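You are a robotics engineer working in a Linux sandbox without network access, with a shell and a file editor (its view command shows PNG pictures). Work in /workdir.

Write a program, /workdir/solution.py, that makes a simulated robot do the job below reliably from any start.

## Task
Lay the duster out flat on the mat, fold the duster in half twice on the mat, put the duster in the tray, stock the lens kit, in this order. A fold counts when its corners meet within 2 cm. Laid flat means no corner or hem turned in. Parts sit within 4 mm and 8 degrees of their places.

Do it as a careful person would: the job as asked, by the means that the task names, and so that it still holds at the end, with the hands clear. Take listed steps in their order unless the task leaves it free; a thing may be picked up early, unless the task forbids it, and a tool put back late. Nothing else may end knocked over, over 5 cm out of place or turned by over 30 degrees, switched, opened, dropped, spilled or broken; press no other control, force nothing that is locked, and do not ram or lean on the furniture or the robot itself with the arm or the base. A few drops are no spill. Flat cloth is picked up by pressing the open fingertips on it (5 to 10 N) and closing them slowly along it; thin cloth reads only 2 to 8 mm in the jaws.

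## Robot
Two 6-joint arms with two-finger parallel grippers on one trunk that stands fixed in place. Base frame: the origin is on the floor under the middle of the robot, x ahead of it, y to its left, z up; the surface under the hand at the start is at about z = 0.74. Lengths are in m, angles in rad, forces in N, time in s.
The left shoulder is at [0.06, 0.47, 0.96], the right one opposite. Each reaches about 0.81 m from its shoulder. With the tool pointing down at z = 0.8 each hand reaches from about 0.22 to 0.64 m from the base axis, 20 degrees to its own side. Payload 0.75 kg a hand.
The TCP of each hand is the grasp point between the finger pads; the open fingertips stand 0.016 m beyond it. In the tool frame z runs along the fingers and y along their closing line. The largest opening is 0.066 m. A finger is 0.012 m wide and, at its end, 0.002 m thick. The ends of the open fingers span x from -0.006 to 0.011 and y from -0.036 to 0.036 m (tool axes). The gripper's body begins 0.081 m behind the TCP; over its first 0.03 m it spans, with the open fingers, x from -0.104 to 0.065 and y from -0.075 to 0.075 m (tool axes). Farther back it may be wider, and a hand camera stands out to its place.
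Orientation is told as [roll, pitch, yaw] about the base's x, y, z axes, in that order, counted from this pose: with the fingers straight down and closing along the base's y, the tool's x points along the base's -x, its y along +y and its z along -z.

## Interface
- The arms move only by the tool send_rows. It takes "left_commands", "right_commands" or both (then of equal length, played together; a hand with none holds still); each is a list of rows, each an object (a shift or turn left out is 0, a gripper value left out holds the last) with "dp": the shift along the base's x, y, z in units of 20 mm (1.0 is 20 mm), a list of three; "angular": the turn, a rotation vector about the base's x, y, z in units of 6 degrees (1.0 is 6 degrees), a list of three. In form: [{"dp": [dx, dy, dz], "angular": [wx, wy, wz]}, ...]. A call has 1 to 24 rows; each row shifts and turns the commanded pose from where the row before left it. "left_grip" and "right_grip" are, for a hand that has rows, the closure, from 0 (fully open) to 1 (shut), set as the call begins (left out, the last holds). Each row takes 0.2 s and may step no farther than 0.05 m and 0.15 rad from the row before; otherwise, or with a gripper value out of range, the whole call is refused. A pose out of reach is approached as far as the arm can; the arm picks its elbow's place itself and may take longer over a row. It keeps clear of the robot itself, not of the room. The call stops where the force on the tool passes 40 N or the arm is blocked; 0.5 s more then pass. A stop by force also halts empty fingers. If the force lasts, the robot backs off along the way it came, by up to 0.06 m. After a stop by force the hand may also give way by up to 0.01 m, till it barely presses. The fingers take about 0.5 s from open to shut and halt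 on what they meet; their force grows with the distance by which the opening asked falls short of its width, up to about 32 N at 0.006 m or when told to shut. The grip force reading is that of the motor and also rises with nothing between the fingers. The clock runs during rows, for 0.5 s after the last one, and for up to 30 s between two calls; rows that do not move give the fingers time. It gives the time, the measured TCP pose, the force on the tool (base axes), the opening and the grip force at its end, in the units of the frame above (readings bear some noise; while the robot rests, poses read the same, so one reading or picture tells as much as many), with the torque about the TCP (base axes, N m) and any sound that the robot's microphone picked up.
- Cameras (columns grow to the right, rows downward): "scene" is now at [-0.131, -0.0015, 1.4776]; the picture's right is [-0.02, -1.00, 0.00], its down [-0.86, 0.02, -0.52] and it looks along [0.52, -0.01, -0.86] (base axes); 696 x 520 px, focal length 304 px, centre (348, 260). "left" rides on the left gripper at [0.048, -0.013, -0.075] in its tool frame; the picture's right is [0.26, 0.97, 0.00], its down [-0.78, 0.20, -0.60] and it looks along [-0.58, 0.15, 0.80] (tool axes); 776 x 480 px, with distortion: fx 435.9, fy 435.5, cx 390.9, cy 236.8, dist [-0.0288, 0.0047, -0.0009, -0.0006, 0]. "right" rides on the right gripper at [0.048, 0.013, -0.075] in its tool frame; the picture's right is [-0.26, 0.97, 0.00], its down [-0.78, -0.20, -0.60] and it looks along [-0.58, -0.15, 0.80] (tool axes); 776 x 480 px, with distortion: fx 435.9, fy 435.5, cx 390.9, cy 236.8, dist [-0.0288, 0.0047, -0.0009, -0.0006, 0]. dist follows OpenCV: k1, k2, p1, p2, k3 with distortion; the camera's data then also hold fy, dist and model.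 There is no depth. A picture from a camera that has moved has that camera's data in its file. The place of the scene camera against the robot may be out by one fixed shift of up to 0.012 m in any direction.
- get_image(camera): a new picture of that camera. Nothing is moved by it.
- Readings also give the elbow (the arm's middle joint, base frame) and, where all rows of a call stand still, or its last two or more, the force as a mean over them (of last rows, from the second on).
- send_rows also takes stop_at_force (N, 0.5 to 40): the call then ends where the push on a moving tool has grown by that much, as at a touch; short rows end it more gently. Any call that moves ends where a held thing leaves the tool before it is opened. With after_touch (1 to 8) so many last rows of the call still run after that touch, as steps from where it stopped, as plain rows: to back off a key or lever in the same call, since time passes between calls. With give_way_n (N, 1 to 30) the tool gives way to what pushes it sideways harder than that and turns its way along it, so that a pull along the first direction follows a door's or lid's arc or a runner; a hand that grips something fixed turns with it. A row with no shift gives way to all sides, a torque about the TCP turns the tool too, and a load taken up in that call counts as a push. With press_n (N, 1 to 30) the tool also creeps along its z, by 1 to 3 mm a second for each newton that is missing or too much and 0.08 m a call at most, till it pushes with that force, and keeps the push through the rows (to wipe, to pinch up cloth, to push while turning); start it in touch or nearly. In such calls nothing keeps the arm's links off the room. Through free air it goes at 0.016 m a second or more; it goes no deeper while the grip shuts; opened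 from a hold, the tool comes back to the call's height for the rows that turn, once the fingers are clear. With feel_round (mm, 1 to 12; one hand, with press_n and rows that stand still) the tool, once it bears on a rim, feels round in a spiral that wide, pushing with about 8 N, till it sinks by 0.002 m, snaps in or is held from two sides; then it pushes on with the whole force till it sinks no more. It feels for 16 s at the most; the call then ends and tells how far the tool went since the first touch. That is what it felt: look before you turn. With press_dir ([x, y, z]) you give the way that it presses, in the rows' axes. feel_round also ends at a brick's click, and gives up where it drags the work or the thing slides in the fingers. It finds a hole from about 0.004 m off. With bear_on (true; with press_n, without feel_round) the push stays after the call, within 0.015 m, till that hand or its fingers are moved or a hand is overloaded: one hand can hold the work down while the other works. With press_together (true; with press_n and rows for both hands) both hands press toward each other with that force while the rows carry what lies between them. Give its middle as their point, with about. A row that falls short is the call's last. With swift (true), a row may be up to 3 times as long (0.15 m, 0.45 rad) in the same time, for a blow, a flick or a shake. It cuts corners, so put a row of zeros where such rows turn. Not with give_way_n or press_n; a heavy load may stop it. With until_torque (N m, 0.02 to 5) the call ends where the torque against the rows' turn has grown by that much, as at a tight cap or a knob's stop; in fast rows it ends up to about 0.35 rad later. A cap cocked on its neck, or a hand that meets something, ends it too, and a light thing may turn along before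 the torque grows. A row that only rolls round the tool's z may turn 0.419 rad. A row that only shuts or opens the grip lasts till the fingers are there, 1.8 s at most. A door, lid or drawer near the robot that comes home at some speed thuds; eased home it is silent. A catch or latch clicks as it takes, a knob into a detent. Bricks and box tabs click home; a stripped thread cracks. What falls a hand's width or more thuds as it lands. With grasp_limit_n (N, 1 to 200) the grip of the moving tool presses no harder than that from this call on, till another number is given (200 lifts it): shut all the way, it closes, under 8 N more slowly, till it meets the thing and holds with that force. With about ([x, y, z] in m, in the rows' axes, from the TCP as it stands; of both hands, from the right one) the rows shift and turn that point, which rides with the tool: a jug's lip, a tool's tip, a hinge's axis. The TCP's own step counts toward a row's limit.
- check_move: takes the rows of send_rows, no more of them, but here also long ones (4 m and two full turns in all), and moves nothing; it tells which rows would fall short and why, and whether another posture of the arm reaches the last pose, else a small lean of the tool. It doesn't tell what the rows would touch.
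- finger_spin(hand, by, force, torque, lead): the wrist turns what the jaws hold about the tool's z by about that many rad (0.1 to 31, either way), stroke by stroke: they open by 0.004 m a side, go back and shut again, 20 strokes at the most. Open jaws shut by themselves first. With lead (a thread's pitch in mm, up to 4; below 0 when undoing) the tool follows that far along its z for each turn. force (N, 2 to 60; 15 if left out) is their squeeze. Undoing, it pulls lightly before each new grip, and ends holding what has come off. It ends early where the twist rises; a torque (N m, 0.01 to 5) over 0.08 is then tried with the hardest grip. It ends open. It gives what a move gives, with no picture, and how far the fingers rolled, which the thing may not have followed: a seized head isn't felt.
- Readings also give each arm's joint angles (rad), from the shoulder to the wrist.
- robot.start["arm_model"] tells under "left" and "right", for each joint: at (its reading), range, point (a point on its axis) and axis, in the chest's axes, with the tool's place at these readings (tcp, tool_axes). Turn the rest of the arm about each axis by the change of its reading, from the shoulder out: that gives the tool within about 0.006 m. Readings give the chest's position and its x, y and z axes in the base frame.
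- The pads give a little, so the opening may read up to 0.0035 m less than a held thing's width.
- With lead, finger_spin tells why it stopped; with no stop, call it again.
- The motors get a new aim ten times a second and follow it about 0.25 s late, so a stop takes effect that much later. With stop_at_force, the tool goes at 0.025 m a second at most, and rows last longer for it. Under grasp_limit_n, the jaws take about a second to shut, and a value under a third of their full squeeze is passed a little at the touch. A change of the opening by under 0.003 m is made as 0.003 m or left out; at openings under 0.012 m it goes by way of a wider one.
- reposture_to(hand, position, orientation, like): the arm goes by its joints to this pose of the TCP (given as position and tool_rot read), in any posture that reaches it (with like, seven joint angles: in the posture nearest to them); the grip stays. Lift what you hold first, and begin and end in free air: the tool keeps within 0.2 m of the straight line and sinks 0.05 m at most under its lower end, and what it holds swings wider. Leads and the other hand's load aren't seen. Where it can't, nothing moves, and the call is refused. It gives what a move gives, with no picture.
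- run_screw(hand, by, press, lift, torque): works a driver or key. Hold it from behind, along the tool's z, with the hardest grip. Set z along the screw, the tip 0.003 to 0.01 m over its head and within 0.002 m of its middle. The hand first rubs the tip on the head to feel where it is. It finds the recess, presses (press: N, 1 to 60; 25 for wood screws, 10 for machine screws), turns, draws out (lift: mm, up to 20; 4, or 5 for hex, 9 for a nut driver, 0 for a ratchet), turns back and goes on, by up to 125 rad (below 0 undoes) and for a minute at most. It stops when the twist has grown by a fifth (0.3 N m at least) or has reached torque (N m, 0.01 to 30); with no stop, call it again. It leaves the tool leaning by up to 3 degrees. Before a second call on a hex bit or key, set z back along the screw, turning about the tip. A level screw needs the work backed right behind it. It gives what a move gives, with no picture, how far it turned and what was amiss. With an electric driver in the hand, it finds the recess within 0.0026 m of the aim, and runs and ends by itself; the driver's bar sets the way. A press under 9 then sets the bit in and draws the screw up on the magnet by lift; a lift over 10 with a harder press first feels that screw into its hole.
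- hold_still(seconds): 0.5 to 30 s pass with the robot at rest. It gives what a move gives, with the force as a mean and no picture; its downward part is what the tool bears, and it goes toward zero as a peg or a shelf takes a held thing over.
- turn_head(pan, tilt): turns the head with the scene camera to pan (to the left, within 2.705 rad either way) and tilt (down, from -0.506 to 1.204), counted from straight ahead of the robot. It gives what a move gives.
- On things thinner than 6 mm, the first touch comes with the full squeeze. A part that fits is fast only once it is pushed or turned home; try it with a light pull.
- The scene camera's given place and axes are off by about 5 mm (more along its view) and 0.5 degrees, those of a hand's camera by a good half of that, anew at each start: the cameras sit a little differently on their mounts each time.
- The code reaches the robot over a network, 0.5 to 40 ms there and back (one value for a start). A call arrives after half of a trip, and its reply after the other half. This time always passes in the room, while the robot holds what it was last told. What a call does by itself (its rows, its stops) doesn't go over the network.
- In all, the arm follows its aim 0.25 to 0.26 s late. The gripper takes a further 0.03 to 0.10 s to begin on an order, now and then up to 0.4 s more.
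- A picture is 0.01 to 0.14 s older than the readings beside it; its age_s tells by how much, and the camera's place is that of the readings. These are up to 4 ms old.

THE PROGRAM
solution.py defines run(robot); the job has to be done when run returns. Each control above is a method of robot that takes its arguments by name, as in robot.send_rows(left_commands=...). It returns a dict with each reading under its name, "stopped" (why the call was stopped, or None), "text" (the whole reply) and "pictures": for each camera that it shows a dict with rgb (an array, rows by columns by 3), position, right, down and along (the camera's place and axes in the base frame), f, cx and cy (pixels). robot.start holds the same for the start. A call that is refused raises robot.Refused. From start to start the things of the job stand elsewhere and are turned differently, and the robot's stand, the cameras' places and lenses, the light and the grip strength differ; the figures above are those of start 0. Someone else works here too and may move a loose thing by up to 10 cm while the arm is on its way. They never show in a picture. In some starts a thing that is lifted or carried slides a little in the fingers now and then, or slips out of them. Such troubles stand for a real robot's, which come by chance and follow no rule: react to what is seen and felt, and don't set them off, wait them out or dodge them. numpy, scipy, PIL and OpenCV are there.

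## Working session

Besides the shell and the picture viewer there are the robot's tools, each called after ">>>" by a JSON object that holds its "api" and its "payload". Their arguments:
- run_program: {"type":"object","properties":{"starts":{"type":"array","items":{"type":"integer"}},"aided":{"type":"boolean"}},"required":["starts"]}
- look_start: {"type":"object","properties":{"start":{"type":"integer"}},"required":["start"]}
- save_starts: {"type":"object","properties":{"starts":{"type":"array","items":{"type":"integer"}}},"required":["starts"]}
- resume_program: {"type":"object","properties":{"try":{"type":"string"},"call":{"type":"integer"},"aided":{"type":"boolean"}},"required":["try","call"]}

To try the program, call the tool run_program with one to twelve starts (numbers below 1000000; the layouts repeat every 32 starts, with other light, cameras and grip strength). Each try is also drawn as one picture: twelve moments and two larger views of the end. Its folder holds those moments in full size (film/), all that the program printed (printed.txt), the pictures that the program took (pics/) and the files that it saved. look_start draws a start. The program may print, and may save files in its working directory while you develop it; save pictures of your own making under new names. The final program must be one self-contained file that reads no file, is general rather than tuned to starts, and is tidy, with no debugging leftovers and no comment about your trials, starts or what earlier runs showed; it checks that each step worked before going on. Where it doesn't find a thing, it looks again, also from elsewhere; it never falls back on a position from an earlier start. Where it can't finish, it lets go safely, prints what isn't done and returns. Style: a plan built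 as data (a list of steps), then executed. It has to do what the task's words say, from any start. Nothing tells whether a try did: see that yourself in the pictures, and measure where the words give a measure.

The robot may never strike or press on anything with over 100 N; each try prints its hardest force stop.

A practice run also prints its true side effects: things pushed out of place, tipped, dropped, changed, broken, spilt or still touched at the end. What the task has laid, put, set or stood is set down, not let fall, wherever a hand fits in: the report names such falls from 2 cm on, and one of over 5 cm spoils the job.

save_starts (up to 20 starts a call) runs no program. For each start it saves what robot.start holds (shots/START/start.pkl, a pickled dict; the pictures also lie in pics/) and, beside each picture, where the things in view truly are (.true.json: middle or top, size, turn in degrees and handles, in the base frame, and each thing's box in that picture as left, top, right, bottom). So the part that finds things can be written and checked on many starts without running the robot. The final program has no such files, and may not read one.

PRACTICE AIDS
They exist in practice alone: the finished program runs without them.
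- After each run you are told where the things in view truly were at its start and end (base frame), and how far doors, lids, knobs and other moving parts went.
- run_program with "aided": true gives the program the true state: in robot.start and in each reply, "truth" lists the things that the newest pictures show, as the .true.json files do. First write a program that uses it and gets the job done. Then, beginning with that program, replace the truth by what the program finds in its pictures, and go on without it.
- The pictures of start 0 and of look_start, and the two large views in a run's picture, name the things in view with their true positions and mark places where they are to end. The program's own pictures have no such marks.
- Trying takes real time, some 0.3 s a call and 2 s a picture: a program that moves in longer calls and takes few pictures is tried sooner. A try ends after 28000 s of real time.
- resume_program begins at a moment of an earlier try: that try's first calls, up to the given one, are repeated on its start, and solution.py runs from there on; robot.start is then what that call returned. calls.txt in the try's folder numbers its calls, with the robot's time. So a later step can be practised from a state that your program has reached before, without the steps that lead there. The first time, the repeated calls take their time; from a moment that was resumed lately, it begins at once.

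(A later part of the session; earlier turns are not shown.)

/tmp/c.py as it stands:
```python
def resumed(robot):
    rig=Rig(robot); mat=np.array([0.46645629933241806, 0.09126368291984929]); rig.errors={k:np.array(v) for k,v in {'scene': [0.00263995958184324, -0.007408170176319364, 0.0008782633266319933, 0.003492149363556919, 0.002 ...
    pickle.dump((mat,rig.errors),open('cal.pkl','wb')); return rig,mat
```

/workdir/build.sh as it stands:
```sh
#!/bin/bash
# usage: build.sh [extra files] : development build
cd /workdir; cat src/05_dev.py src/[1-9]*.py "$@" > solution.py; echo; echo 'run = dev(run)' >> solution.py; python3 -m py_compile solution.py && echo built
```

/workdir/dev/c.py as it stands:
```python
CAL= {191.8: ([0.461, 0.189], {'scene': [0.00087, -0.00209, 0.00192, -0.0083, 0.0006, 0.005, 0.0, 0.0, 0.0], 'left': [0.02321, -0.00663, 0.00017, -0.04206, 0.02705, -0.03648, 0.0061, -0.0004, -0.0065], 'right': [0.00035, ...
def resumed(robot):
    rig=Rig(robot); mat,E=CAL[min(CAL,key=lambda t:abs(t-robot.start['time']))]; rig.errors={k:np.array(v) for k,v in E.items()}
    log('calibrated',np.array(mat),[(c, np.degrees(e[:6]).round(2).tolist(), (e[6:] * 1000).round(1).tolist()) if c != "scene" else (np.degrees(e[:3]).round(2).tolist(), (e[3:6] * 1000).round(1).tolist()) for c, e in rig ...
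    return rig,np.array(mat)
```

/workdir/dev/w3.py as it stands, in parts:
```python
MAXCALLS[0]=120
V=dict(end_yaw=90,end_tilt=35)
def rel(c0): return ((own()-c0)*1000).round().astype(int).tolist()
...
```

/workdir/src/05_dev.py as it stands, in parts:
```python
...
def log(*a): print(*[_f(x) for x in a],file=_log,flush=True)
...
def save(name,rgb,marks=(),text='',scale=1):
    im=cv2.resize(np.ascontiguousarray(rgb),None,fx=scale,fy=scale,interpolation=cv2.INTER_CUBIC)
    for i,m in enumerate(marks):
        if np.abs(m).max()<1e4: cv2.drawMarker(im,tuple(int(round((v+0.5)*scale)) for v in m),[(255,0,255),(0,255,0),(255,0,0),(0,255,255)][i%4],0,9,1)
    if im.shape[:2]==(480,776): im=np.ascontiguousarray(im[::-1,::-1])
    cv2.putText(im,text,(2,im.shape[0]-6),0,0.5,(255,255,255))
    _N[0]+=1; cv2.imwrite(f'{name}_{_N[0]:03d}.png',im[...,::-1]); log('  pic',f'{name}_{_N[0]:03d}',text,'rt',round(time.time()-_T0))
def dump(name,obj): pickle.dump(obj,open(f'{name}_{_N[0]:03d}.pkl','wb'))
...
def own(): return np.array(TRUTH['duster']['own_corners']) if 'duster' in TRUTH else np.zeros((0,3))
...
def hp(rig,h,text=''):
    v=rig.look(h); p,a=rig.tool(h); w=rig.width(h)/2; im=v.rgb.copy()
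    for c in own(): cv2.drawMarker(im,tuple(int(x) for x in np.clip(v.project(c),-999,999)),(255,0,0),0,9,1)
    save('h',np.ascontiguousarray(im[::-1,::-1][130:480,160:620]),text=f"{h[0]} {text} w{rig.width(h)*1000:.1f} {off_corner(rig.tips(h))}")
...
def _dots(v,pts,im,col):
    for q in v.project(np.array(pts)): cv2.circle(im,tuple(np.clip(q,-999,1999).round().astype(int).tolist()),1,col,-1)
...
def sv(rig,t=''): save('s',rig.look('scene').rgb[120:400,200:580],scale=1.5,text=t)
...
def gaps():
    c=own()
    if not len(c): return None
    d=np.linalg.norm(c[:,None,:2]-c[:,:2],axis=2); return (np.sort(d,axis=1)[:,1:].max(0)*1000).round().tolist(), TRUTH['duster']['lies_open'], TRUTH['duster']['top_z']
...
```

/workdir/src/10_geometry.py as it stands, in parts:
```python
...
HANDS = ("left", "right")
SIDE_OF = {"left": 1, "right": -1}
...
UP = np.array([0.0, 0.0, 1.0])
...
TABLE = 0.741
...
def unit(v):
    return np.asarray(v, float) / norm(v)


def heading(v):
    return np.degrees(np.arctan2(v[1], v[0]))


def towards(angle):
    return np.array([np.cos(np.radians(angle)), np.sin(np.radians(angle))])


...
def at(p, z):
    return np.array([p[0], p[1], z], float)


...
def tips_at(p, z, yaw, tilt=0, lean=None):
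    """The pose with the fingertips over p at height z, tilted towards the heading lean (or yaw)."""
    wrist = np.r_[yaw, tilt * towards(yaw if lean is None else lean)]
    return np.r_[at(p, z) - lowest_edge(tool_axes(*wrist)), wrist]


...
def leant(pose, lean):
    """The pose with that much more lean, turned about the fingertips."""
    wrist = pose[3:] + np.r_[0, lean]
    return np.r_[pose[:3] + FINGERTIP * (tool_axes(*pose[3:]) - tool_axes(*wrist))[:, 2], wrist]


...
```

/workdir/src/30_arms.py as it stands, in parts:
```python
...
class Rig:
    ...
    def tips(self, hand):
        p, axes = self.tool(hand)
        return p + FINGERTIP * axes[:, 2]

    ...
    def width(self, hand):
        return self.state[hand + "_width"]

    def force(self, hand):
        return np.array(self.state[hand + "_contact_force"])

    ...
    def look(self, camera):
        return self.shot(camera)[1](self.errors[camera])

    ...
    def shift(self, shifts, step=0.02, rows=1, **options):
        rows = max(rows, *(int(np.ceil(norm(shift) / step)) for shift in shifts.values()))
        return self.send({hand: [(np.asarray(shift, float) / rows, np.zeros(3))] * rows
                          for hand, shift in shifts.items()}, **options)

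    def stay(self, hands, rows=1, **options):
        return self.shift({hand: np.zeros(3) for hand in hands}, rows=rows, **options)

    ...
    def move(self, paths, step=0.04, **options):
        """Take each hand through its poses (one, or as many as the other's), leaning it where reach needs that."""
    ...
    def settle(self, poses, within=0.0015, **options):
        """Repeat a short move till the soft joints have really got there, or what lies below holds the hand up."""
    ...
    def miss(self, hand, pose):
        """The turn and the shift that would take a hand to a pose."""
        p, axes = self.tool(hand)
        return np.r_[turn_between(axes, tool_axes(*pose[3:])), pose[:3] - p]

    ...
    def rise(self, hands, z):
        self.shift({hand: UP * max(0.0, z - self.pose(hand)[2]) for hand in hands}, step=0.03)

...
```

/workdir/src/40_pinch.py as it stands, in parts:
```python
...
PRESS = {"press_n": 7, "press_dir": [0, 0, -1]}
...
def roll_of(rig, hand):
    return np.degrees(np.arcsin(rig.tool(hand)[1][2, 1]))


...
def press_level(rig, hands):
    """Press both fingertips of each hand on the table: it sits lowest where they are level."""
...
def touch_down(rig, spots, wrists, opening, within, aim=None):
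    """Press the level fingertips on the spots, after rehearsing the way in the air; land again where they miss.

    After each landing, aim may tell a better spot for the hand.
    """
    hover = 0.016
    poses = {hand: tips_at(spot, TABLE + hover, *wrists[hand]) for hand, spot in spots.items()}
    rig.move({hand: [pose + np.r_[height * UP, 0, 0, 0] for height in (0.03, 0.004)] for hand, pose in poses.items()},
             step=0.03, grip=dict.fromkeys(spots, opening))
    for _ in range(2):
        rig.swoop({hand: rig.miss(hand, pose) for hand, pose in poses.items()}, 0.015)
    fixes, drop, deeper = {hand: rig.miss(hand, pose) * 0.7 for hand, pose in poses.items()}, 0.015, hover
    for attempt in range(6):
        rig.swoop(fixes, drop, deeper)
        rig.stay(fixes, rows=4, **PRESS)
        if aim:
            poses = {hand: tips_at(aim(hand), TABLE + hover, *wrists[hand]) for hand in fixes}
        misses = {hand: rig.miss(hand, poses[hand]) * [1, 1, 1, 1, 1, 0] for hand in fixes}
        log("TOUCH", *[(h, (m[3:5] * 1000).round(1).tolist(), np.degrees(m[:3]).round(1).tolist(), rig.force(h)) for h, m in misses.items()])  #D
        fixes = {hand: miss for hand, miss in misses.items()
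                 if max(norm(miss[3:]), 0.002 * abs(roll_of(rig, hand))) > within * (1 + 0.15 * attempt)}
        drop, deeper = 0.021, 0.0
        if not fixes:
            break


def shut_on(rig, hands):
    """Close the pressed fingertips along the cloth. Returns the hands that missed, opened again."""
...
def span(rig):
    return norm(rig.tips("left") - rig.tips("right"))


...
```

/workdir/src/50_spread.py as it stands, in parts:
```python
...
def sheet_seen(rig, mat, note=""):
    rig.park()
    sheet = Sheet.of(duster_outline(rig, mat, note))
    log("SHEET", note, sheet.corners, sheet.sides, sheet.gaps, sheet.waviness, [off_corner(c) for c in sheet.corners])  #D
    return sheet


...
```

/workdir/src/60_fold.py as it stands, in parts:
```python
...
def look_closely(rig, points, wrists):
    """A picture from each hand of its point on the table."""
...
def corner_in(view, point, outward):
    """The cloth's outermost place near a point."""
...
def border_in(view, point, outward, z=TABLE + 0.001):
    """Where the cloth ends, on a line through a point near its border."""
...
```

View /workdir/pics/a.png

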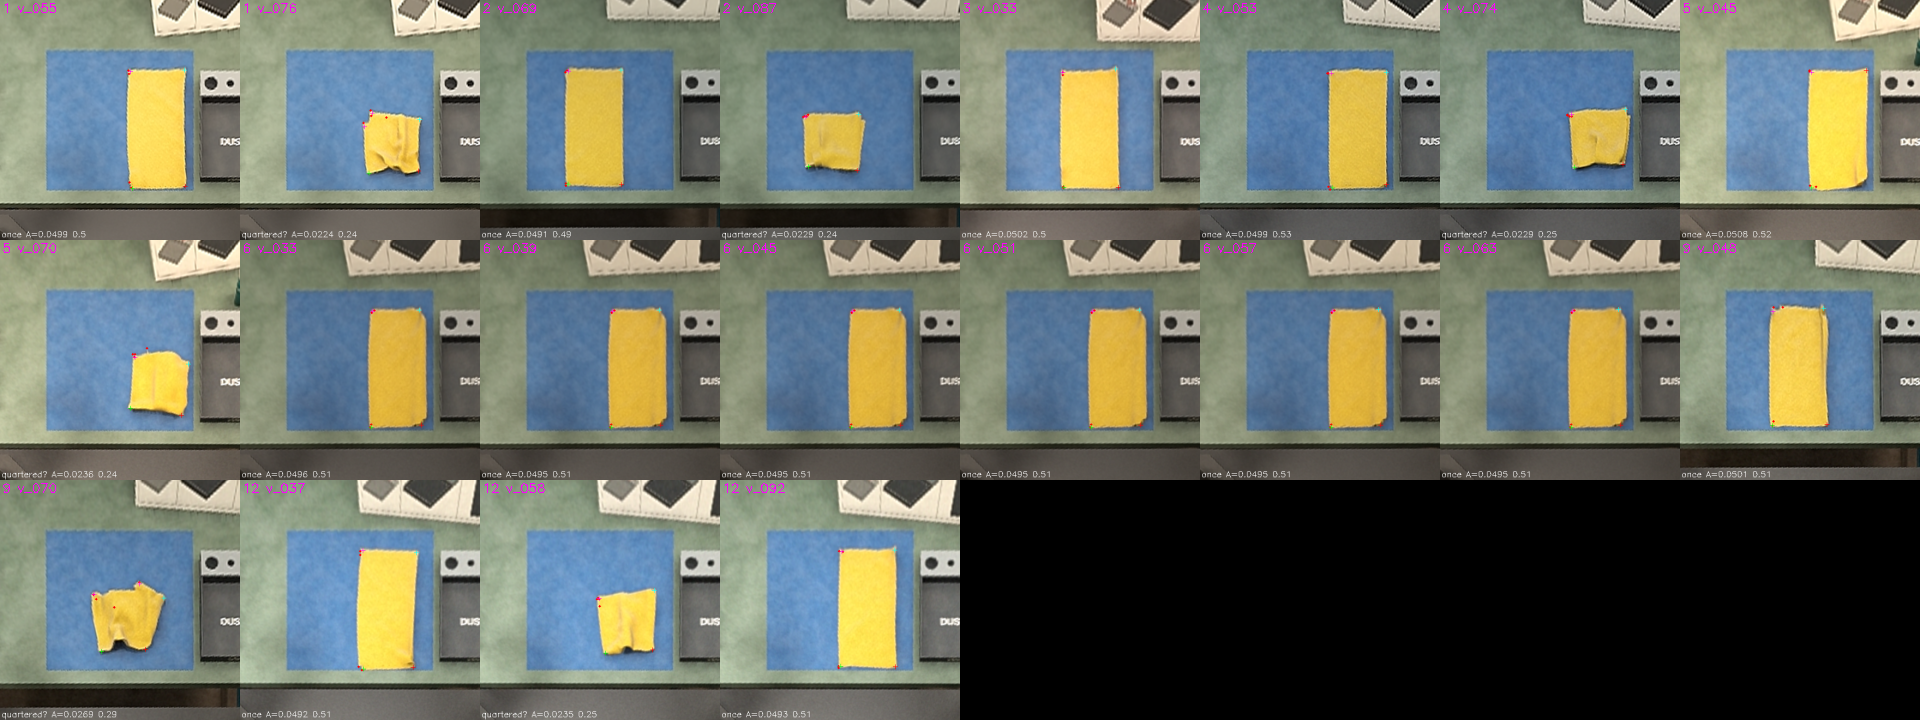

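```bash
cd /workdir; python3 - <<'EOF'
import cv2,numpy as np,glob
d='runs/075_start3/'
fs=[d+f for f in ['h_003.png','h_004.png','h_007.png','h_008.png']]
a=np.hstack([cv2.imread(f) for f in fs])
b=np.hstack([cv2.imread(d+f)[180:480,130:590] for f in ['c_005.png','c_013.png','c_015.png','c_017.png']])
c=np.hstack([cv2.imread(d+f)[180:480,130:590] for f in ['c_010.png','c_011.png','c_016.png','c_018.png']])
cv2.imwrite('pics/a.png',np.vstack([a,b,c]))
EOF
```

```text
(no output)
```

View /workdir/pics/a.png

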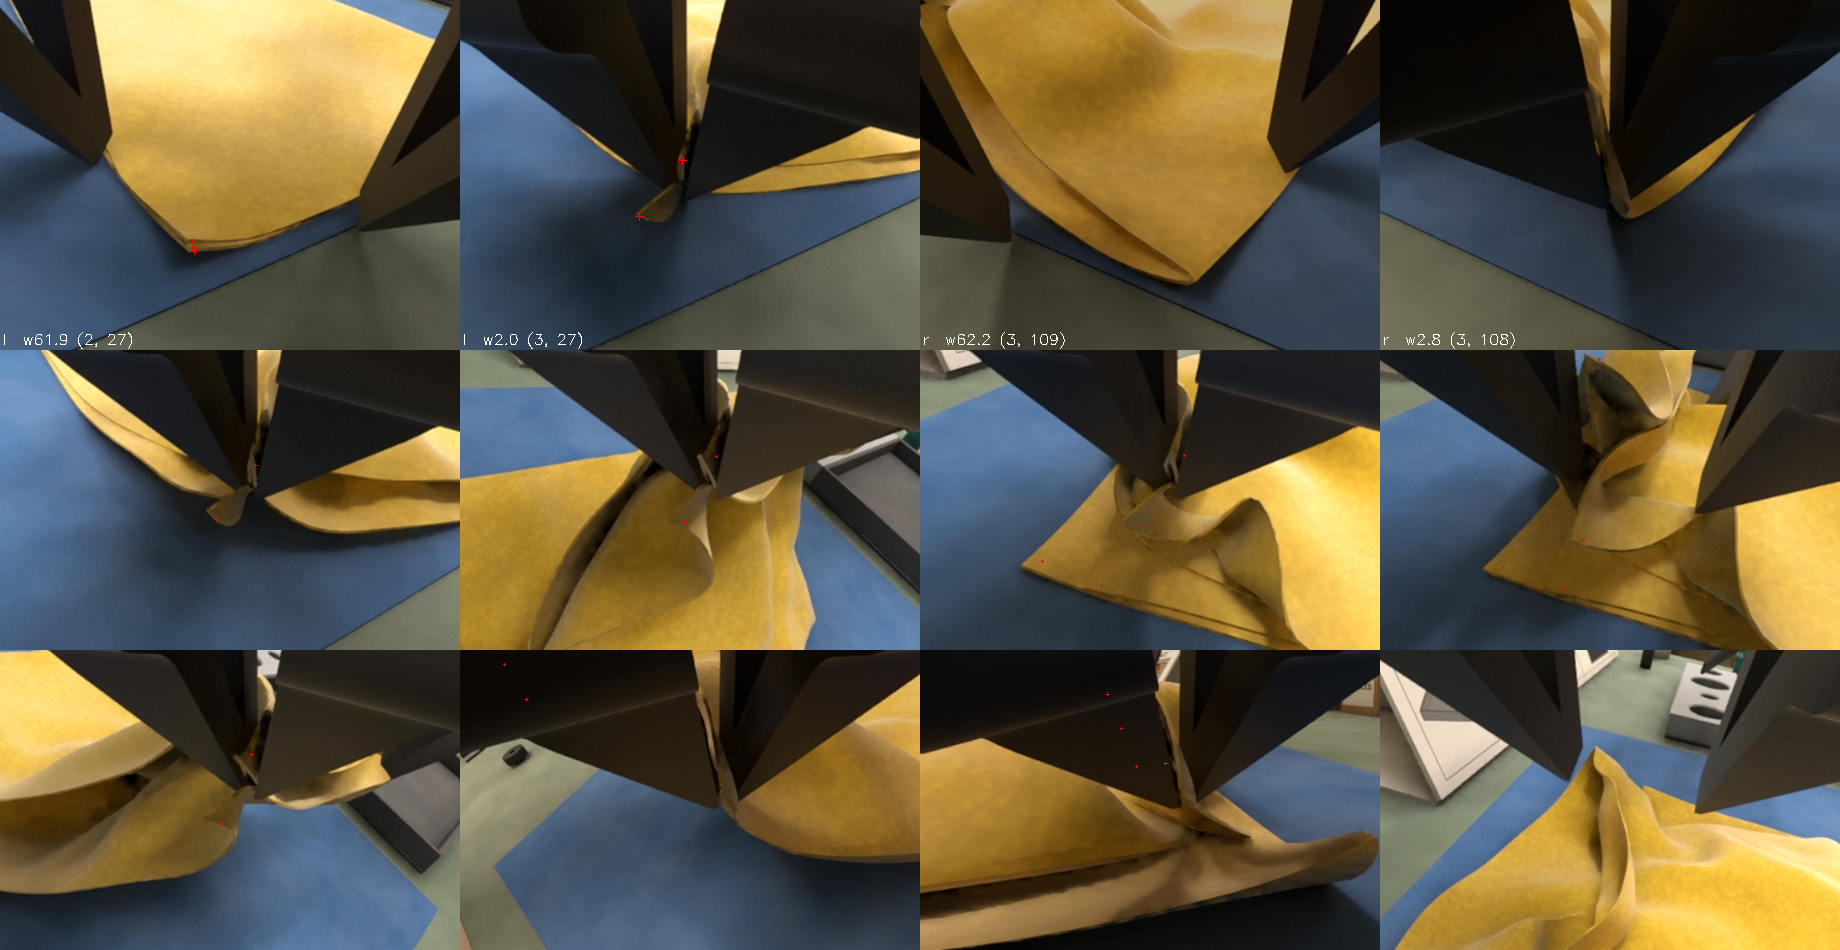

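```bash
cd /workdir; python3 - <<'EOF'
p='src/40_pinch.py'; s=open(p).read()
s=s.replace("if max(norm(miss[3:]), 0.002 * abs(roll_of(rig, hand))) > within * (1 + 0.15 * attempt)}","if max(norm(miss[3:]), 0.115 * abs(miss[:2] @ towards(wrists[hand][0]))) > within * (1 + 0.15 * attempt)}")
open(p,'w').write(s)
EOF
cat > dev/w5.py <<'EOF'
MAXCALLS[0]=120
def rel(c0): return ((own()-c0)*1000).round().astype(int).tolist()
def trial(rig,x,y0,roll,force,w,d,tilt):
    h='left'; W=(0,np.hypot(tilt,roll),heading([tilt,-roll])); name=f'r{roll} f{force} w{w} d{d} t{tilt}'
    b=border_in(look_closely(rig,{h:np.array([x,y0])},{h:(0,10)})[h],np.array([x,y0]),towards(90))
    touch_down(rig,{h:b+[0,w/2-d]},{h:W},w,0.002); P=dict(PRESS,press_n=force)
    rig.stay([h],rows=3,**P); hp(rig,h,name); c0=own(); log('R',name,'roll',roll_of(rig,h),rig.tips(h),rig.force(h))
    rig.shift({h:np.array([0,-(w/2-0.004),0])},rows=4,grip={h:0},grasp_limit_n=30,**P); rig.stay([h],**P); hp(rig,h,'shut'); log('R shut',rel(c0),rig.width(h),roll_of(rig,h),rig.tips(h))
    rig.shift({h:0.03*UP},grasp_limit_n=200); hp(rig,h,'lift'); log('R lift',rel(c0),rig.width(h))
    rig.shift({h:np.array([0,0.012,-0.02])}); rig.stay([h],grip={h:0.04}); rig.shift({h:0.03*UP}); hp(rig,h,'free'); log('R free',rel(c0))
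def run(robot):
    rig,mat=resumed(robot); sheet=sheet_seen(rig,mat,'once'); log('R C0',own()); y0=sheet.corners[[0,3],1].mean()
    trial(rig,0.32,y0,6,10,0.032,0.024,0)
    trial(rig,0.55,y0,3,16,0.032,0.024,0)
    trial(rig,0.40,y0,10,10,0.032,0.024,0)
    trial(rig,0.48,y0,6,16,0.05,0.04,0)
EOF
./build.sh /tmp/c.py dev/w5.py
```

```text
built
```

>>> {"api": "resume_program", "payload": {"try": "072_start3", "call": 160, "aided": true}}

```text
start 3: the program ran to its end; ended at 294 s after 81 calls; force stops 0; side effects: none; picture: runs/077_start3/film.png
truly, at the start (base frame, m): duster middle [0.411, 0.043, 0.76], its own corners [[0.383, 0.104, 0.741], [0.418, 0.064, 0.759], [0.461, -0.078, 0.742], [0.361, 0.016, 0.746]], 20% lying open; mat top [0.463, 0.089, 0.741], turned -90.0 degrees; tray top [0.403, -0.236, 0.744], turned -90.0 degrees; lens spray bottle middle [0.622, -0.447, 0.788], turned 27.0 degrees; lens brush middle [0.629, -0.357, 0.79], turned -71.0 degrees; air blower middle [0.317, -0.422, 0.79], turned -60.0 degrees; swab tube middle [0.501, -0.386, 0.78], turned 1.0 degrees; tray middle [0.435, -0.236, 0.752], turned -90.0 degrees
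truly, at the end (base frame, m): duster middle [0.441, 0.081, 0.744], its own corners [[0.591, 0.153, 0.744], [0.582, 0.153, 0.748], [0.318, 0.178, 0.741], [0.279, 0.136, 0.746]], 49% lying open; mat top [0.463, 0.089, 0.741], turned -90.0 degrees; tray top [0.403, -0.236, 0.744], turned -90.0 degrees; lens spray bottle middle [0.622, -0.447, 0.788], turned 27.0 degrees; lens brush middle [0.629, -0.357, 0.79], turned -71.0 degrees; air blower middle [0.317, -0.422, 0.79], turned -60.0 degrees; swab tube middle [0.501, -0.386, 0.78], turned 1.0 degrees; thumb nut middle [0.423, 0.434, 0.747], turned -90.0 degrees; clamp bar middle [0.538, 0.439, 0.744], turned 0.0 degrees; thumb nut middle [0.348, 0.434, 0.747], turned -90.0 degrees; tray middle [0.435, -0.236, 0.752], turned -90.0 degrees; thumb nut middle [0.383, 0.499, 0.747], turned -90.0 degrees; lens wipe carton middle [0.883, 0.199, 0.757], turned -87.0 degrees; supply module middle [0.473, 0.544, 0.761], turned -95.0 degrees; leaflet middle [0.769, -0.169, 0.873], turned -90.0 degrees; backup battery middle [0.573, 0.544, 0.761], turned -86.0 degrees
```

```bash
cd /workdir; grep -E '^R |SHORT|Error' runs/077_start3/log.txt | cut -c1-260 | head -40; python3 dev/m.py 077_3 4 460 h
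```

```text
R C0 [[0.596, 0.139, 0.743], [0.588, 0.139, 0.743], [0.281, 0.137, 0.744], [0.278, 0.136, 0.744]]
R r6 f10 w0.032 d0.024 t0 roll -6.3148 [0.323, 0.131, 0.744] [-3.2, 2.4, 12.6]
R shut [[0, 0, 0], [0, 0, 0], [8, 3, 8], [1, 0, 2]] 0.0018 -6.0853 [0.329, 0.127, 0.743]
R lift [[0, 0, 0], [0, 0, 0], [-3, -3, 21], [1, 0, 1]] 0.0015
R free [[0, 0, 0], [0, 0, 0], [0, 4, 1], [0, 1, 0]]
R r3 f16 w0.032 d0.024 t0 roll -3.4728 [0.554, 0.135, 0.743] [-11.0, 7.1, 17.7]
R shut [[0, -1, 2], [-3, -21, 11], [14, 16, -4], [1, 0, 1]] 0.0017 -3.8635 [0.564, 0.132, 0.744]
R lift [[0, -1, 2], [-11, -18, 12], [14, 15, -4], [1, 0, 1]] 0.0017
R free [[-6, 12, 0], [-13, -1, 10], [14, 15, -4], [1, 0, 1]]
R r10 f10 w0.032 d0.024 t0 roll -9.9009 [0.402, 0.144, 0.745] [-4.1, 3.1, 11.4]
R shut [[0, 0, 0], [3, 3, 0], [22, 17, 0], [0, 0, 1]] 0.0009 -10.0099 [0.41, 0.141, 0.744]
R lift [[0, 0, 0], [3, 3, 0], [22, 17, 0], [0, 0, 1]] 0.0
R free [[0, 0, 0], [9, 6, 0], [24, 17, 0], [0, 0, 1]]
R r6 f16 w0.05 d0.04 t0 roll -6.1302 [0.484, 0.141, 0.745] [-7.9, 5.6, 18.1]
R shut [[0, 0, 0], [4, 3, -2], [0, 5, 0], [0, 0, 0]] 0.0016 -6.5189 [0.5, 0.134, 0.744]
R lift [[0, 0, 0], [2, 6, -4], [0, 5, 0], [0, 0, 0]] 0.0016
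R free [[1, 2, 1], [-2, 9, -5], [-1, 5, 0], [0, -1, 0]]
(1840, 1400)
```

View /workdir/pics/a.png

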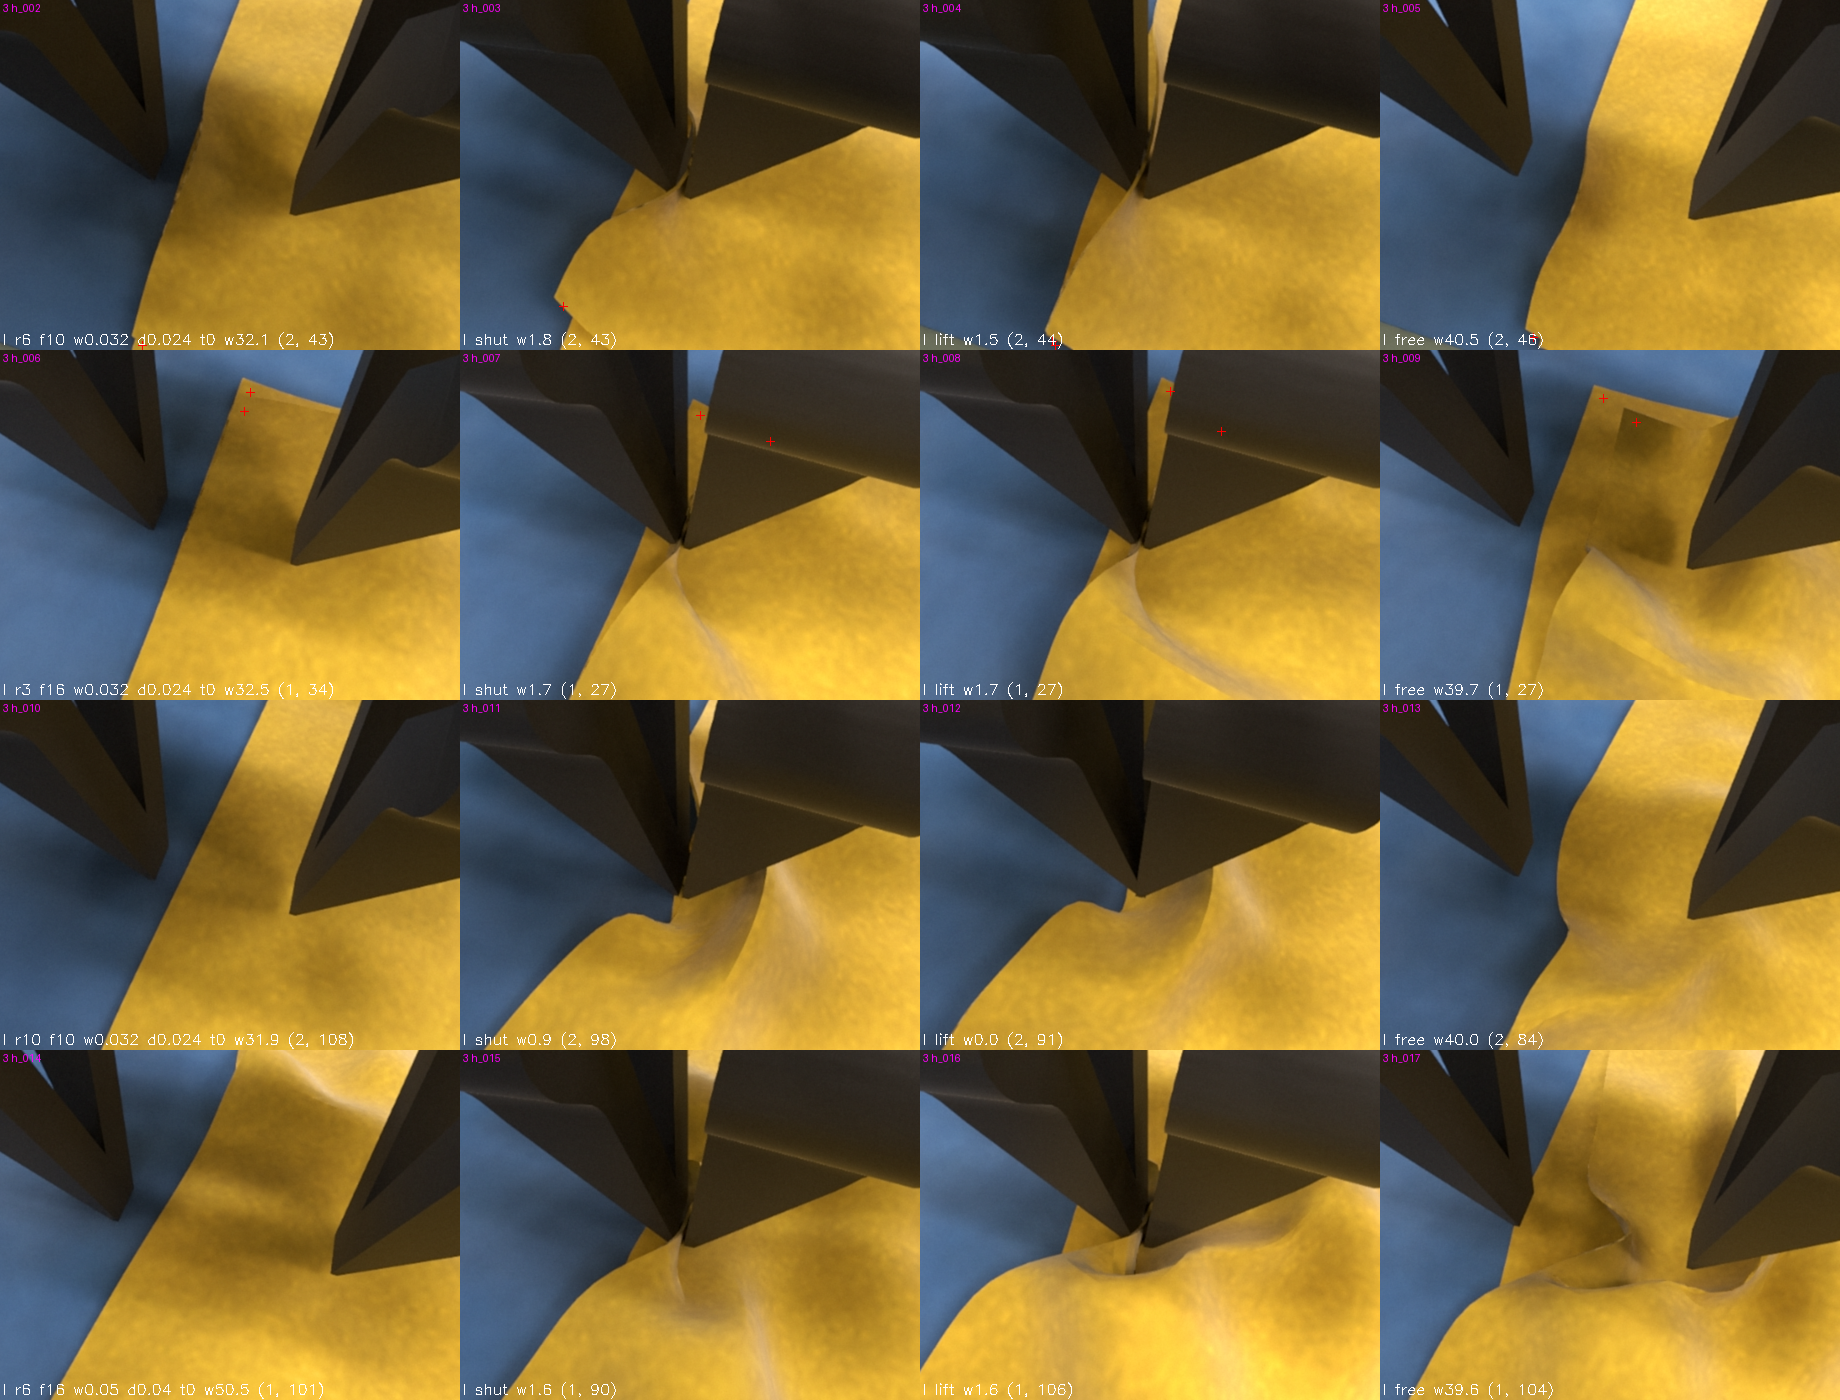

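```bash
cd /workdir; cat > dev/w6.py <<'EOF'
MAXCALLS[0]=120
def rel(c0): return ((own()-c0)*1000).round().astype(int).tolist()
def trial(rig,sheet,depth,w,tilt,force):
    h='left'; point=sheet.corners[3]; inward=unit(sum(unit(sheet.corners[i]-point) for i in (0,2))); W={h:(heading(inward),tilt)}; name=f'd{depth} w{w} t{tilt} f{force}'
    corner=corner_in(look_closely(rig,{h:point},W)[h],point,-inward)
    touch_down(rig,{h:corner+depth*inward},W,w,0.002); press_level(rig,[h]); P=dict(PRESS,press_n=force)
    hp(rig,h,name); c0=own(); log('R',name,c0,'roll',roll_of(rig,h),rig.tips(h),rig.force(h))
    rig.stay([h],grip={h:0},grasp_limit_n=30,**P); rig.stay([h],**P); hp(rig,h,'shut'); log('R shut',rel(c0),rig.width(h),roll_of(rig,h),rig.tips(h))
    rig.shift({h:at(0.01*inward,0.03)},grasp_limit_n=200); hp(rig,h,'lift'); log('R lift',rel(c0),rig.width(h))
    rig.shift({h:at(-0.012*inward,-0.02)}); rig.stay([h],grip={h:0.05}); rig.shift({h:0.03*UP}); hp(rig,h,'free'); log('R free',rel(c0))
def run(robot):
    rig,mat=resumed(robot); sheet=sheet_seen(rig,mat,'once'); log('R C0',own())
    trial(rig,sheet,0.018,0.048,-5,10)
    trial(rig,sheet,0.014,0.04,-5,10)
    trial(rig,sheet,0.018,0.048,-5,7)
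EOF
./build.sh /tmp/c.py dev/w6.py
```

```text
built
```

>>> {"api": "resume_program", "payload": {"try": "072_start3", "call": 160, "aided": true}}

```text
start 3: the program ran to its end; ended at 299 s after 71 calls; force stops 0; side effects: none; picture: runs/078_start3/film.png
truly, at the start (base frame, m): duster middle [0.411, 0.043, 0.76], its own corners [[0.383, 0.104, 0.741], [0.418, 0.064, 0.759], [0.461, -0.078, 0.742], [0.361, 0.016, 0.746]], 20% lying open; mat top [0.463, 0.089, 0.741], turned -90.0 degrees; tray top [0.403, -0.236, 0.744], turned -90.0 degrees; lens spray bottle middle [0.622, -0.447, 0.788], turned 27.0 degrees; lens brush middle [0.629, -0.357, 0.79], turned -71.0 degrees; air blower middle [0.317, -0.422, 0.79], turned -60.0 degrees; swab tube middle [0.501, -0.386, 0.78], turned 1.0 degrees; tray middle [0.435, -0.236, 0.752], turned -90.0 degrees
truly, at the end (base frame, m): duster middle [0.431, 0.067, 0.744], its own corners [[0.582, 0.147, 0.742], [0.576, 0.145, 0.743], [0.283, 0.139, 0.761], [0.287, 0.144, 0.747]], 48% lying open; mat top [0.463, 0.089, 0.741], turned -90.0 degrees; tray top [0.403, -0.236, 0.744], turned -90.0 degrees; lens spray bottle middle [0.622, -0.447, 0.788], turned 27.0 degrees; lens brush middle [0.629, -0.357, 0.79], turned -71.0 degrees; air blower middle [0.317, -0.422, 0.79], turned -60.0 degrees; swab tube middle [0.501, -0.386, 0.78], turned 1.0 degrees; thumb nut middle [0.348, 0.434, 0.747], turned -90.0 degrees; thumb nut middle [0.423, 0.434, 0.747], turned -90.0 degrees; thumb nut middle [0.383, 0.499, 0.747], turned -90.0 degrees; tray middle [0.435, -0.236, 0.752], turned -90.0 degrees
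```

```bash
cd /workdir; grep -E '^R |SHORT|Error|^level' runs/078_start3/log.txt | cut -c1-260 | head -40; python3 dev/m.py 078_3 4 460 h
```

```text
R C0 [[0.596, 0.139, 0.743], [0.588, 0.139, 0.743], [0.281, 0.137, 0.744], [0.278, 0.136, 0.744]]
level {'left': 1.312} {'left': [0.8867, 0.7416]}
R d0.018 w0.048 t-5 f10 [[0.596, 0.139, 0.743], [0.588, 0.139, 0.743], [0.281, 0.137, 0.747], [0.279, 0.136, 0.745]] roll 0.8867 [0.294, 0.127, 0.742] [-2.8, 5.3, 13.7]
R shut [[-5, 3, -1], [-4, 2, 0], [-1, -12, 4], [1, -11, -4]] 0.0019 0.4445 [0.288, 0.12, 0.741]
R lift [[-5, 3, -1], [-4, 2, 0], [6, -9, 18], [8, -8, 10]] 0.0019
R free [[-5, 3, -1], [-4, 2, 0], [0, -4, 6], [7, -1, -4]]
level {'left': -0.8752} {'left': [-1.1616, 0.7422]}
R d0.014 w0.04 t-5 f10 [[0.591, 0.142, 0.742], [0.584, 0.141, 0.743], [0.281, 0.134, 0.752], [0.283, 0.135, 0.741]] roll -1.1616 [0.299, 0.127, 0.742] [0.7, 0.6, 8.2]
R shut [[-10, 5, 0], [-8, 4, 0], [-1, -3, 5], [-2, -5, 10]] 0.0031 -1.8472 [0.293, 0.119, 0.742]
R lift [[-9, 5, 0], [-8, 4, 0], [4, 0, 20], [3, -2, 24]] 0.0026
R free [[-9, 5, 0], [-8, 4, 0], [-2, 3, 4], [-5, 3, 5]]
level {'left': 0.1791} {'left': [0.49, 0.7417]}
R d0.018 w0.048 t-5 f7 [[0.582, 0.147, 0.742], [0.576, 0.145, 0.743], [0.279, 0.137, 0.756], [0.278, 0.138, 0.746]] roll 0.49 [0.295, 0.122, 0.742] [1.4, -0.6, 5.5]
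R shut [[0, 0, 0], [0, 0, 0], [4, -3, 11], [5, -8, 8]] 0.0014 0.0812 [0.295, 0.122, 0.742]
R lift [[0, 0, 0], [0, 0, 0], [6, -4, 26], [7, -7, 23]] 0.0014
R free [[0, 0, 0], [0, 0, 0], [4, 2, 5], [9, 6, 1]]
(1840, 1050)
```

View /workdir/pics/a.png

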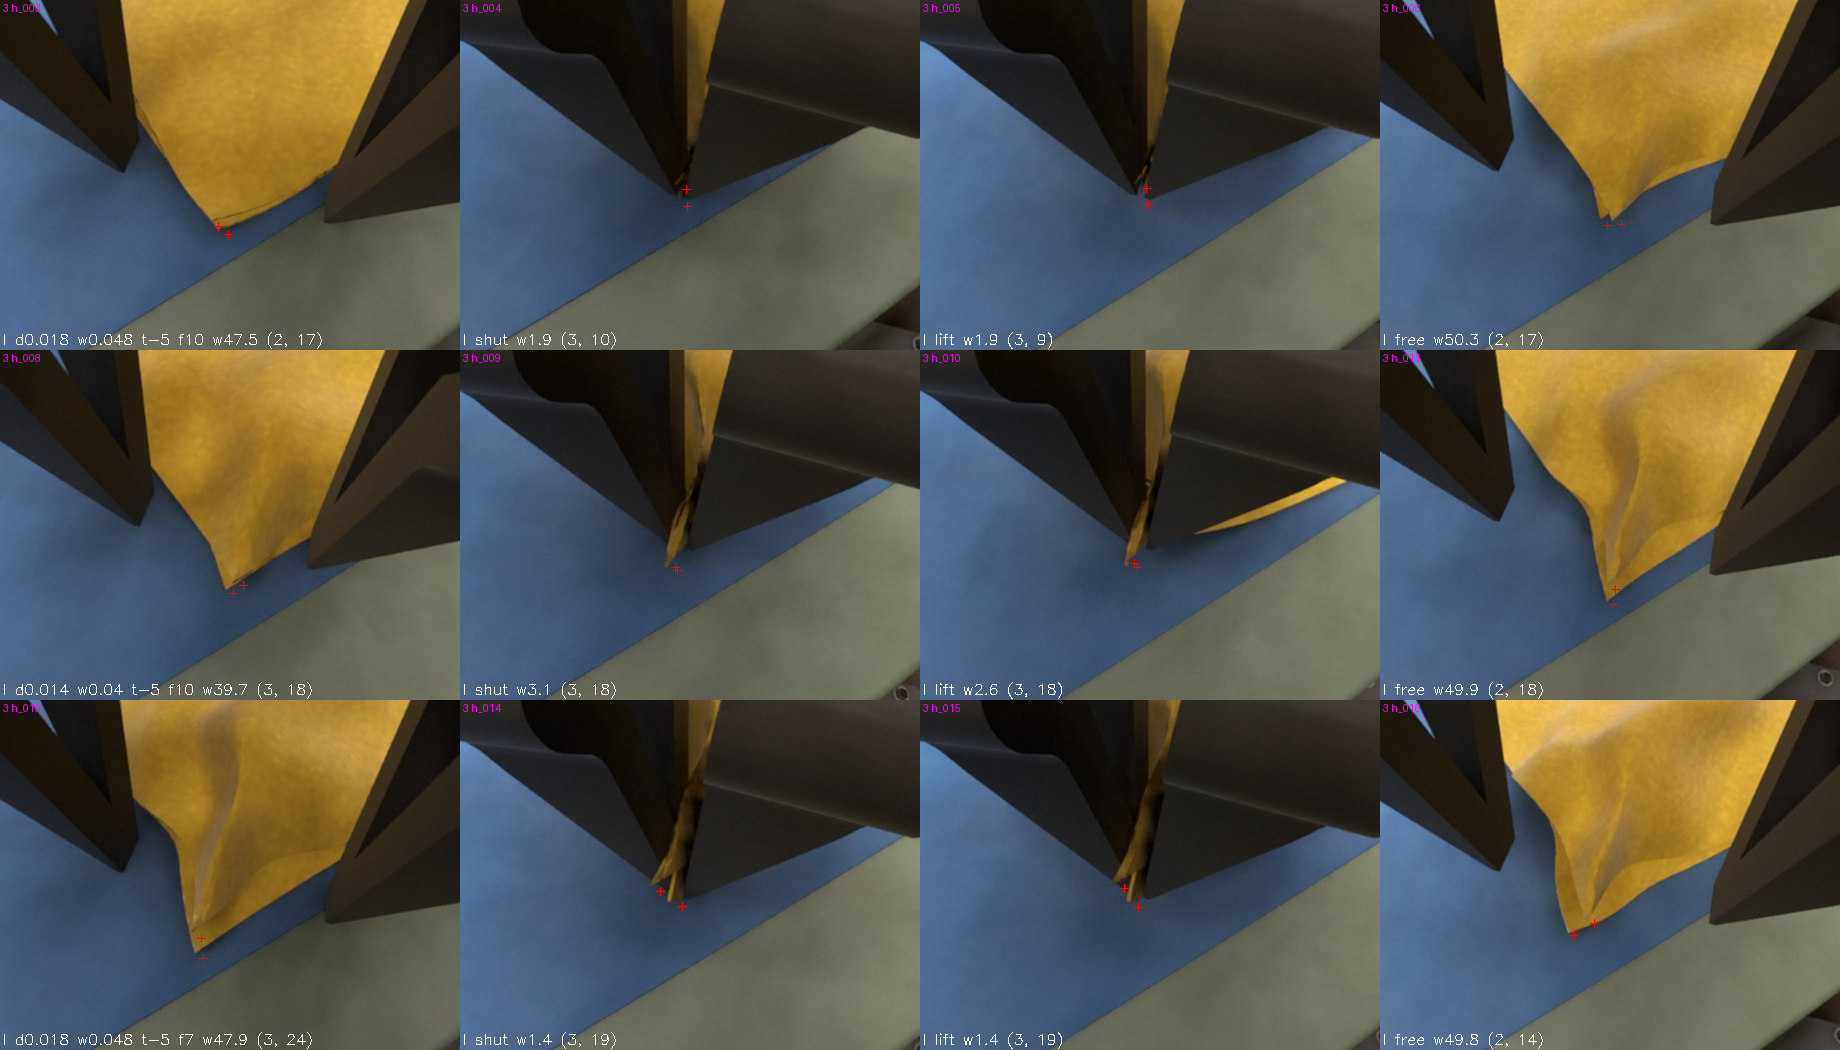

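```bash
cd /workdir; cat > dev/w7.py <<'EOF'
MAXCALLS[0]=120
V=dict(end_yaw=90,end_tilt=35,a=0.028,b=0.022,h=0.012,roll=0,opening=0.04,away=(0.02,0.005,0.012))
def rel(c0): return ((own()-c0)*1000).round().astype(int).tolist()
def bigpic(rig,h,text):
    v=rig.look(h); im=v.rgb.copy(); _dots(v,own(),im,(255,0,0)); save('c',im,text=text); dump('view',(v.rgb,v.position,v.axes,v.lens,v.distortion,own(),rig.tips(h))); return v
def clamp_corner(rig,hand,sheet,index,depth,tilt,opening):
    point=sheet.corners[index]
    inward=unit(sum(unit(sheet.corners[(index+step)%4]-point) for step in (-1,1)))
    wrists={hand:(heading(inward),tilt)}
    corner=corner_in(look_closely(rig,{hand:point},wrists)[hand],point,-inward)
    touch_down(rig,{hand:corner+depth*inward},wrists,opening,0.002); press_level(rig,[hand])
    shut_on(rig,[hand]); return corner
def pair(left,right,z,yaw,tilt,roll=0):
    return {h:leant(tips_at(p,z,-SIDE_OF[h]*yaw,tilt,-SIDE_OF[h]*90),np.array([roll,0])) for h,p in zip(HANDS,(left,right))}
def go(rig,stations,step=0.02,**o): rig.move({h:[s[h] for s in stations] for h in HANDS},step=step,**o)
def run(robot):
    rig,mat=resumed(robot); sheet=sheet_seen(rig,mat,'once'); log('R C0',own()); c0=own()
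    cl=clamp_corner(rig,'left',sheet,3,0.018,-5,0.048); L=rig.tips('left')[:2]; log('R shut',rel(c0),L-cl)
    rig.move({'left':[tips_at(L,TABLE+0.015,-45,0),tips_at(L+[0.004,0],TABLE+0.015,-65,42,-85)]},step=0.01,grip={'left':0},grasp_limit_n=200); log('R lean',rel(c0))
    cr=clamp_corner(rig,'right',sheet,2,0.012,20,0.05); R=rig.tips('right')[:2]; log('R right',rel(c0),L,R,R-cr,span(rig))
    line=unit(L-R)*0.112
    go(rig,[pair(R+[0.01,0]+line,R+[0.01,0],TABLE+0.04,55,35),pair(R+[0.06,0]+line,R+[0.06,0],TABLE+0.125,55,35)],grip=dict.fromkeys(HANDS,0),grasp_limit_n=200)
    c=own(); F=c[np.argsort(-c[:,0])[:2],:2].mean(0); end=F-[V['a'],V['b']]
    def st(back,h,yaw,roll=0): return pair(end-[back,0],end-[back,0]-line,TABLE+h,yaw,V['end_tilt'],roll)
    go(rig,[st(0.13,0.125,55),st(0.075,0.095,55)]); rig.stay(HANDS)
    v=bigpic(rig,'left','mid'); sv(rig,'mid'); log('R mid',rel(c0),rig.tips('left'),rig.tips('right')); log('R seen',corner_in(v,F,np.array([1.,1])),own())
    c=own(); F=c[np.argsort(-c[:,0])[:2],:2].mean(0); end=F-[V['a'],V['b']]
    y=V['end_yaw']; last=st(0,V['h'],y,V['roll'])
    go(rig,[st(0.04,0.055,(55+y)/2),st(0.012,0.025,y,V['roll']),last],0.012); rig.settle(last,0.002)
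    bigpic(rig,'left','down'); bigpic(rig,'right','down'); log('R down',((own()-at(F,TABLE))*1000).round().tolist(),rig.tips('left')-at(F,TABLE),rig.tips('right')-at(F,TABLE))
    rig.stay(HANDS,grip=dict.fromkeys(HANDS,V['opening'])); bigpic(rig,'left','open'); bigpic(rig,'right','open'); log('R open',((own()-at(F,TABLE))*1000).round().tolist())
    rig.shift({h:np.array(V['away'])*[1,SIDE_OF[h],1] for h in HANDS},step=0.007); bigpic(rig,'left','away'); rig.rise(HANDS,0.86)
    sh=sheet_seen(rig,mat,'after'); look_closely(rig,{'left':F},{'left':(-90,35)}); bigpic(rig,'left','end'); log('R end',((own()-at(F,TABLE))*1000).round().tolist(),gaps())
EOF
./build.sh /tmp/c.py dev/w7.py; cat > dev/x.sh <<'EOF'
#!/bin/bash
cd /workdir; grep -E '^R |SHORT|Error|^level|Failed' runs/${1/_/_start}/log.txt | cut -c1-260 | head -${3:-40}; python3 dev/m.py $1 4 480 ${2:-c,s,v} 2 99
EOF
chmod +x dev/x.sh
```

```text
built
```

>>> {"api": "resume_program", "payload": {"try": "072_start3", "call": 160, "aided": true}}

```text
start 3: the program ran to its end; ended at 287 s after 60 calls; force stops 0; side effects: none; picture: runs/079_start3/film.png
truly, at the start (base frame, m): duster middle [0.411, 0.043, 0.76], its own corners [[0.383, 0.104, 0.741], [0.418, 0.064, 0.759], [0.461, -0.078, 0.742], [0.361, 0.016, 0.746]], 20% lying open; mat top [0.463, 0.089, 0.741], turned -90.0 degrees; tray top [0.403, -0.236, 0.744], turned -90.0 degrees; lens spray bottle middle [0.622, -0.447, 0.788], turned 27.0 degrees; lens brush middle [0.629, -0.357, 0.79], turned -71.0 degrees; air blower middle [0.317, -0.422, 0.79], turned -60.0 degrees; swab tube middle [0.501, -0.386, 0.78], turned 1.0 degrees; tray middle [0.435, -0.236, 0.752], turned -90.0 degrees
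truly, at the end (base frame, m): duster middle [0.525, 0.056, 0.747], its own corners [[0.594, 0.132, 0.744], [0.58, 0.137, 0.742], [0.551, 0.121, 0.748], [0.495, -0.012, 0.751]], 22% lying open; mat top [0.463, 0.089, 0.741], turned -90.0 degrees; tray top [0.403, -0.236, 0.744], turned -90.0 degrees; lens spray bottle middle [0.622, -0.447, 0.788], turned 27.0 degrees; lens brush middle [0.629, -0.357, 0.79], turned -71.0 degrees; air blower middle [0.317, -0.422, 0.79], turned -60.0 degrees; swab tube middle [0.501, -0.386, 0.78], turned 1.0 degrees; clamp bar middle [0.538, 0.439, 0.744], turned 0.0 degrees; thumb nut middle [0.423, 0.434, 0.747], turned -90.0 degrees; lens wipe carton middle [0.883, 0.199, 0.757], turned -87.0 degrees; thumb nut middle [0.348, 0.434, 0.747], turned -90.0 degrees; backup battery middle [0.573, 0.544, 0.761], turned -86.0 degrees; ferrule carton middle [0.888, 0.359, 0.777], turned -95.0 degrees; supply module middle [0.473, 0.544, 0.761], turned -95.0 degrees; thumb nut middle [0.383, 0.499, 0.747], turned -90.0 degrees; tray middle [0.435, -0.236, 0.752], turned -90.0 degrees
```

```bash
cd /workdir; dev/x.sh 079_3 c,s,v,h
```

```text
R C0 [[0.596, 0.139, 0.743], [0.588, 0.139, 0.743], [0.281, 0.137, 0.744], [0.278, 0.136, 0.744]]
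level {'left': 1.0146} {'left': [0.8874, 0.743]}
R shut [[-1, 0, 1], [-6, 3, -1], [0, -3, 13], [3, 1, 2]] [0.012, -0.012]
R lean [[-1, 0, 1], [-8, 4, -1], [12, -1, 16], [2, 3, 2]]
level {'right': -1.5915} {'right': [-1.4772, 0.7489]}
R right [[-2, -7, 0], [-10, -3, -1], [12, -1, 15], [-1, -7, 2]] [0.293, 0.124] [0.299, 0.019] [0.016, 0.014] 0.102
R mid [[-2, -7, 0], [-9, -3, -1], [199, -18, 104], [189, -146, 22]] [0.49, 0.104, 0.846] [0.496, 0.008, 0.85]
R seen [0.6, 0.137] [[0.594, 0.132, 0.743], [0.579, 0.136, 0.742], [0.48, 0.119, 0.848], [0.467, -0.01, 0.766]]
R down [[7.0, -2.0, 2.0], [-7.0, 2.0, 1.0], [-31.0, -13.0, 11.0], [-94.0, -143.0, 11.0]] [-0.03, -0.029, 0.012] [-0.022, -0.128, 0.015]
R open [[7.0, -2.0, 3.0], [-8.0, 3.0, 1.0], [-33.0, -14.0, 5.0], [-94.0, -143.0, 12.0]]
R end [[7.0, -2.0, 3.0], [-7.0, 3.0, 1.0], [-35.0, -13.0, 7.0], [-92.0, -146.0, 10.0]] [[144.0, 172.0, 175.0], 0.22, 0.779]
(1920, 1494)
```

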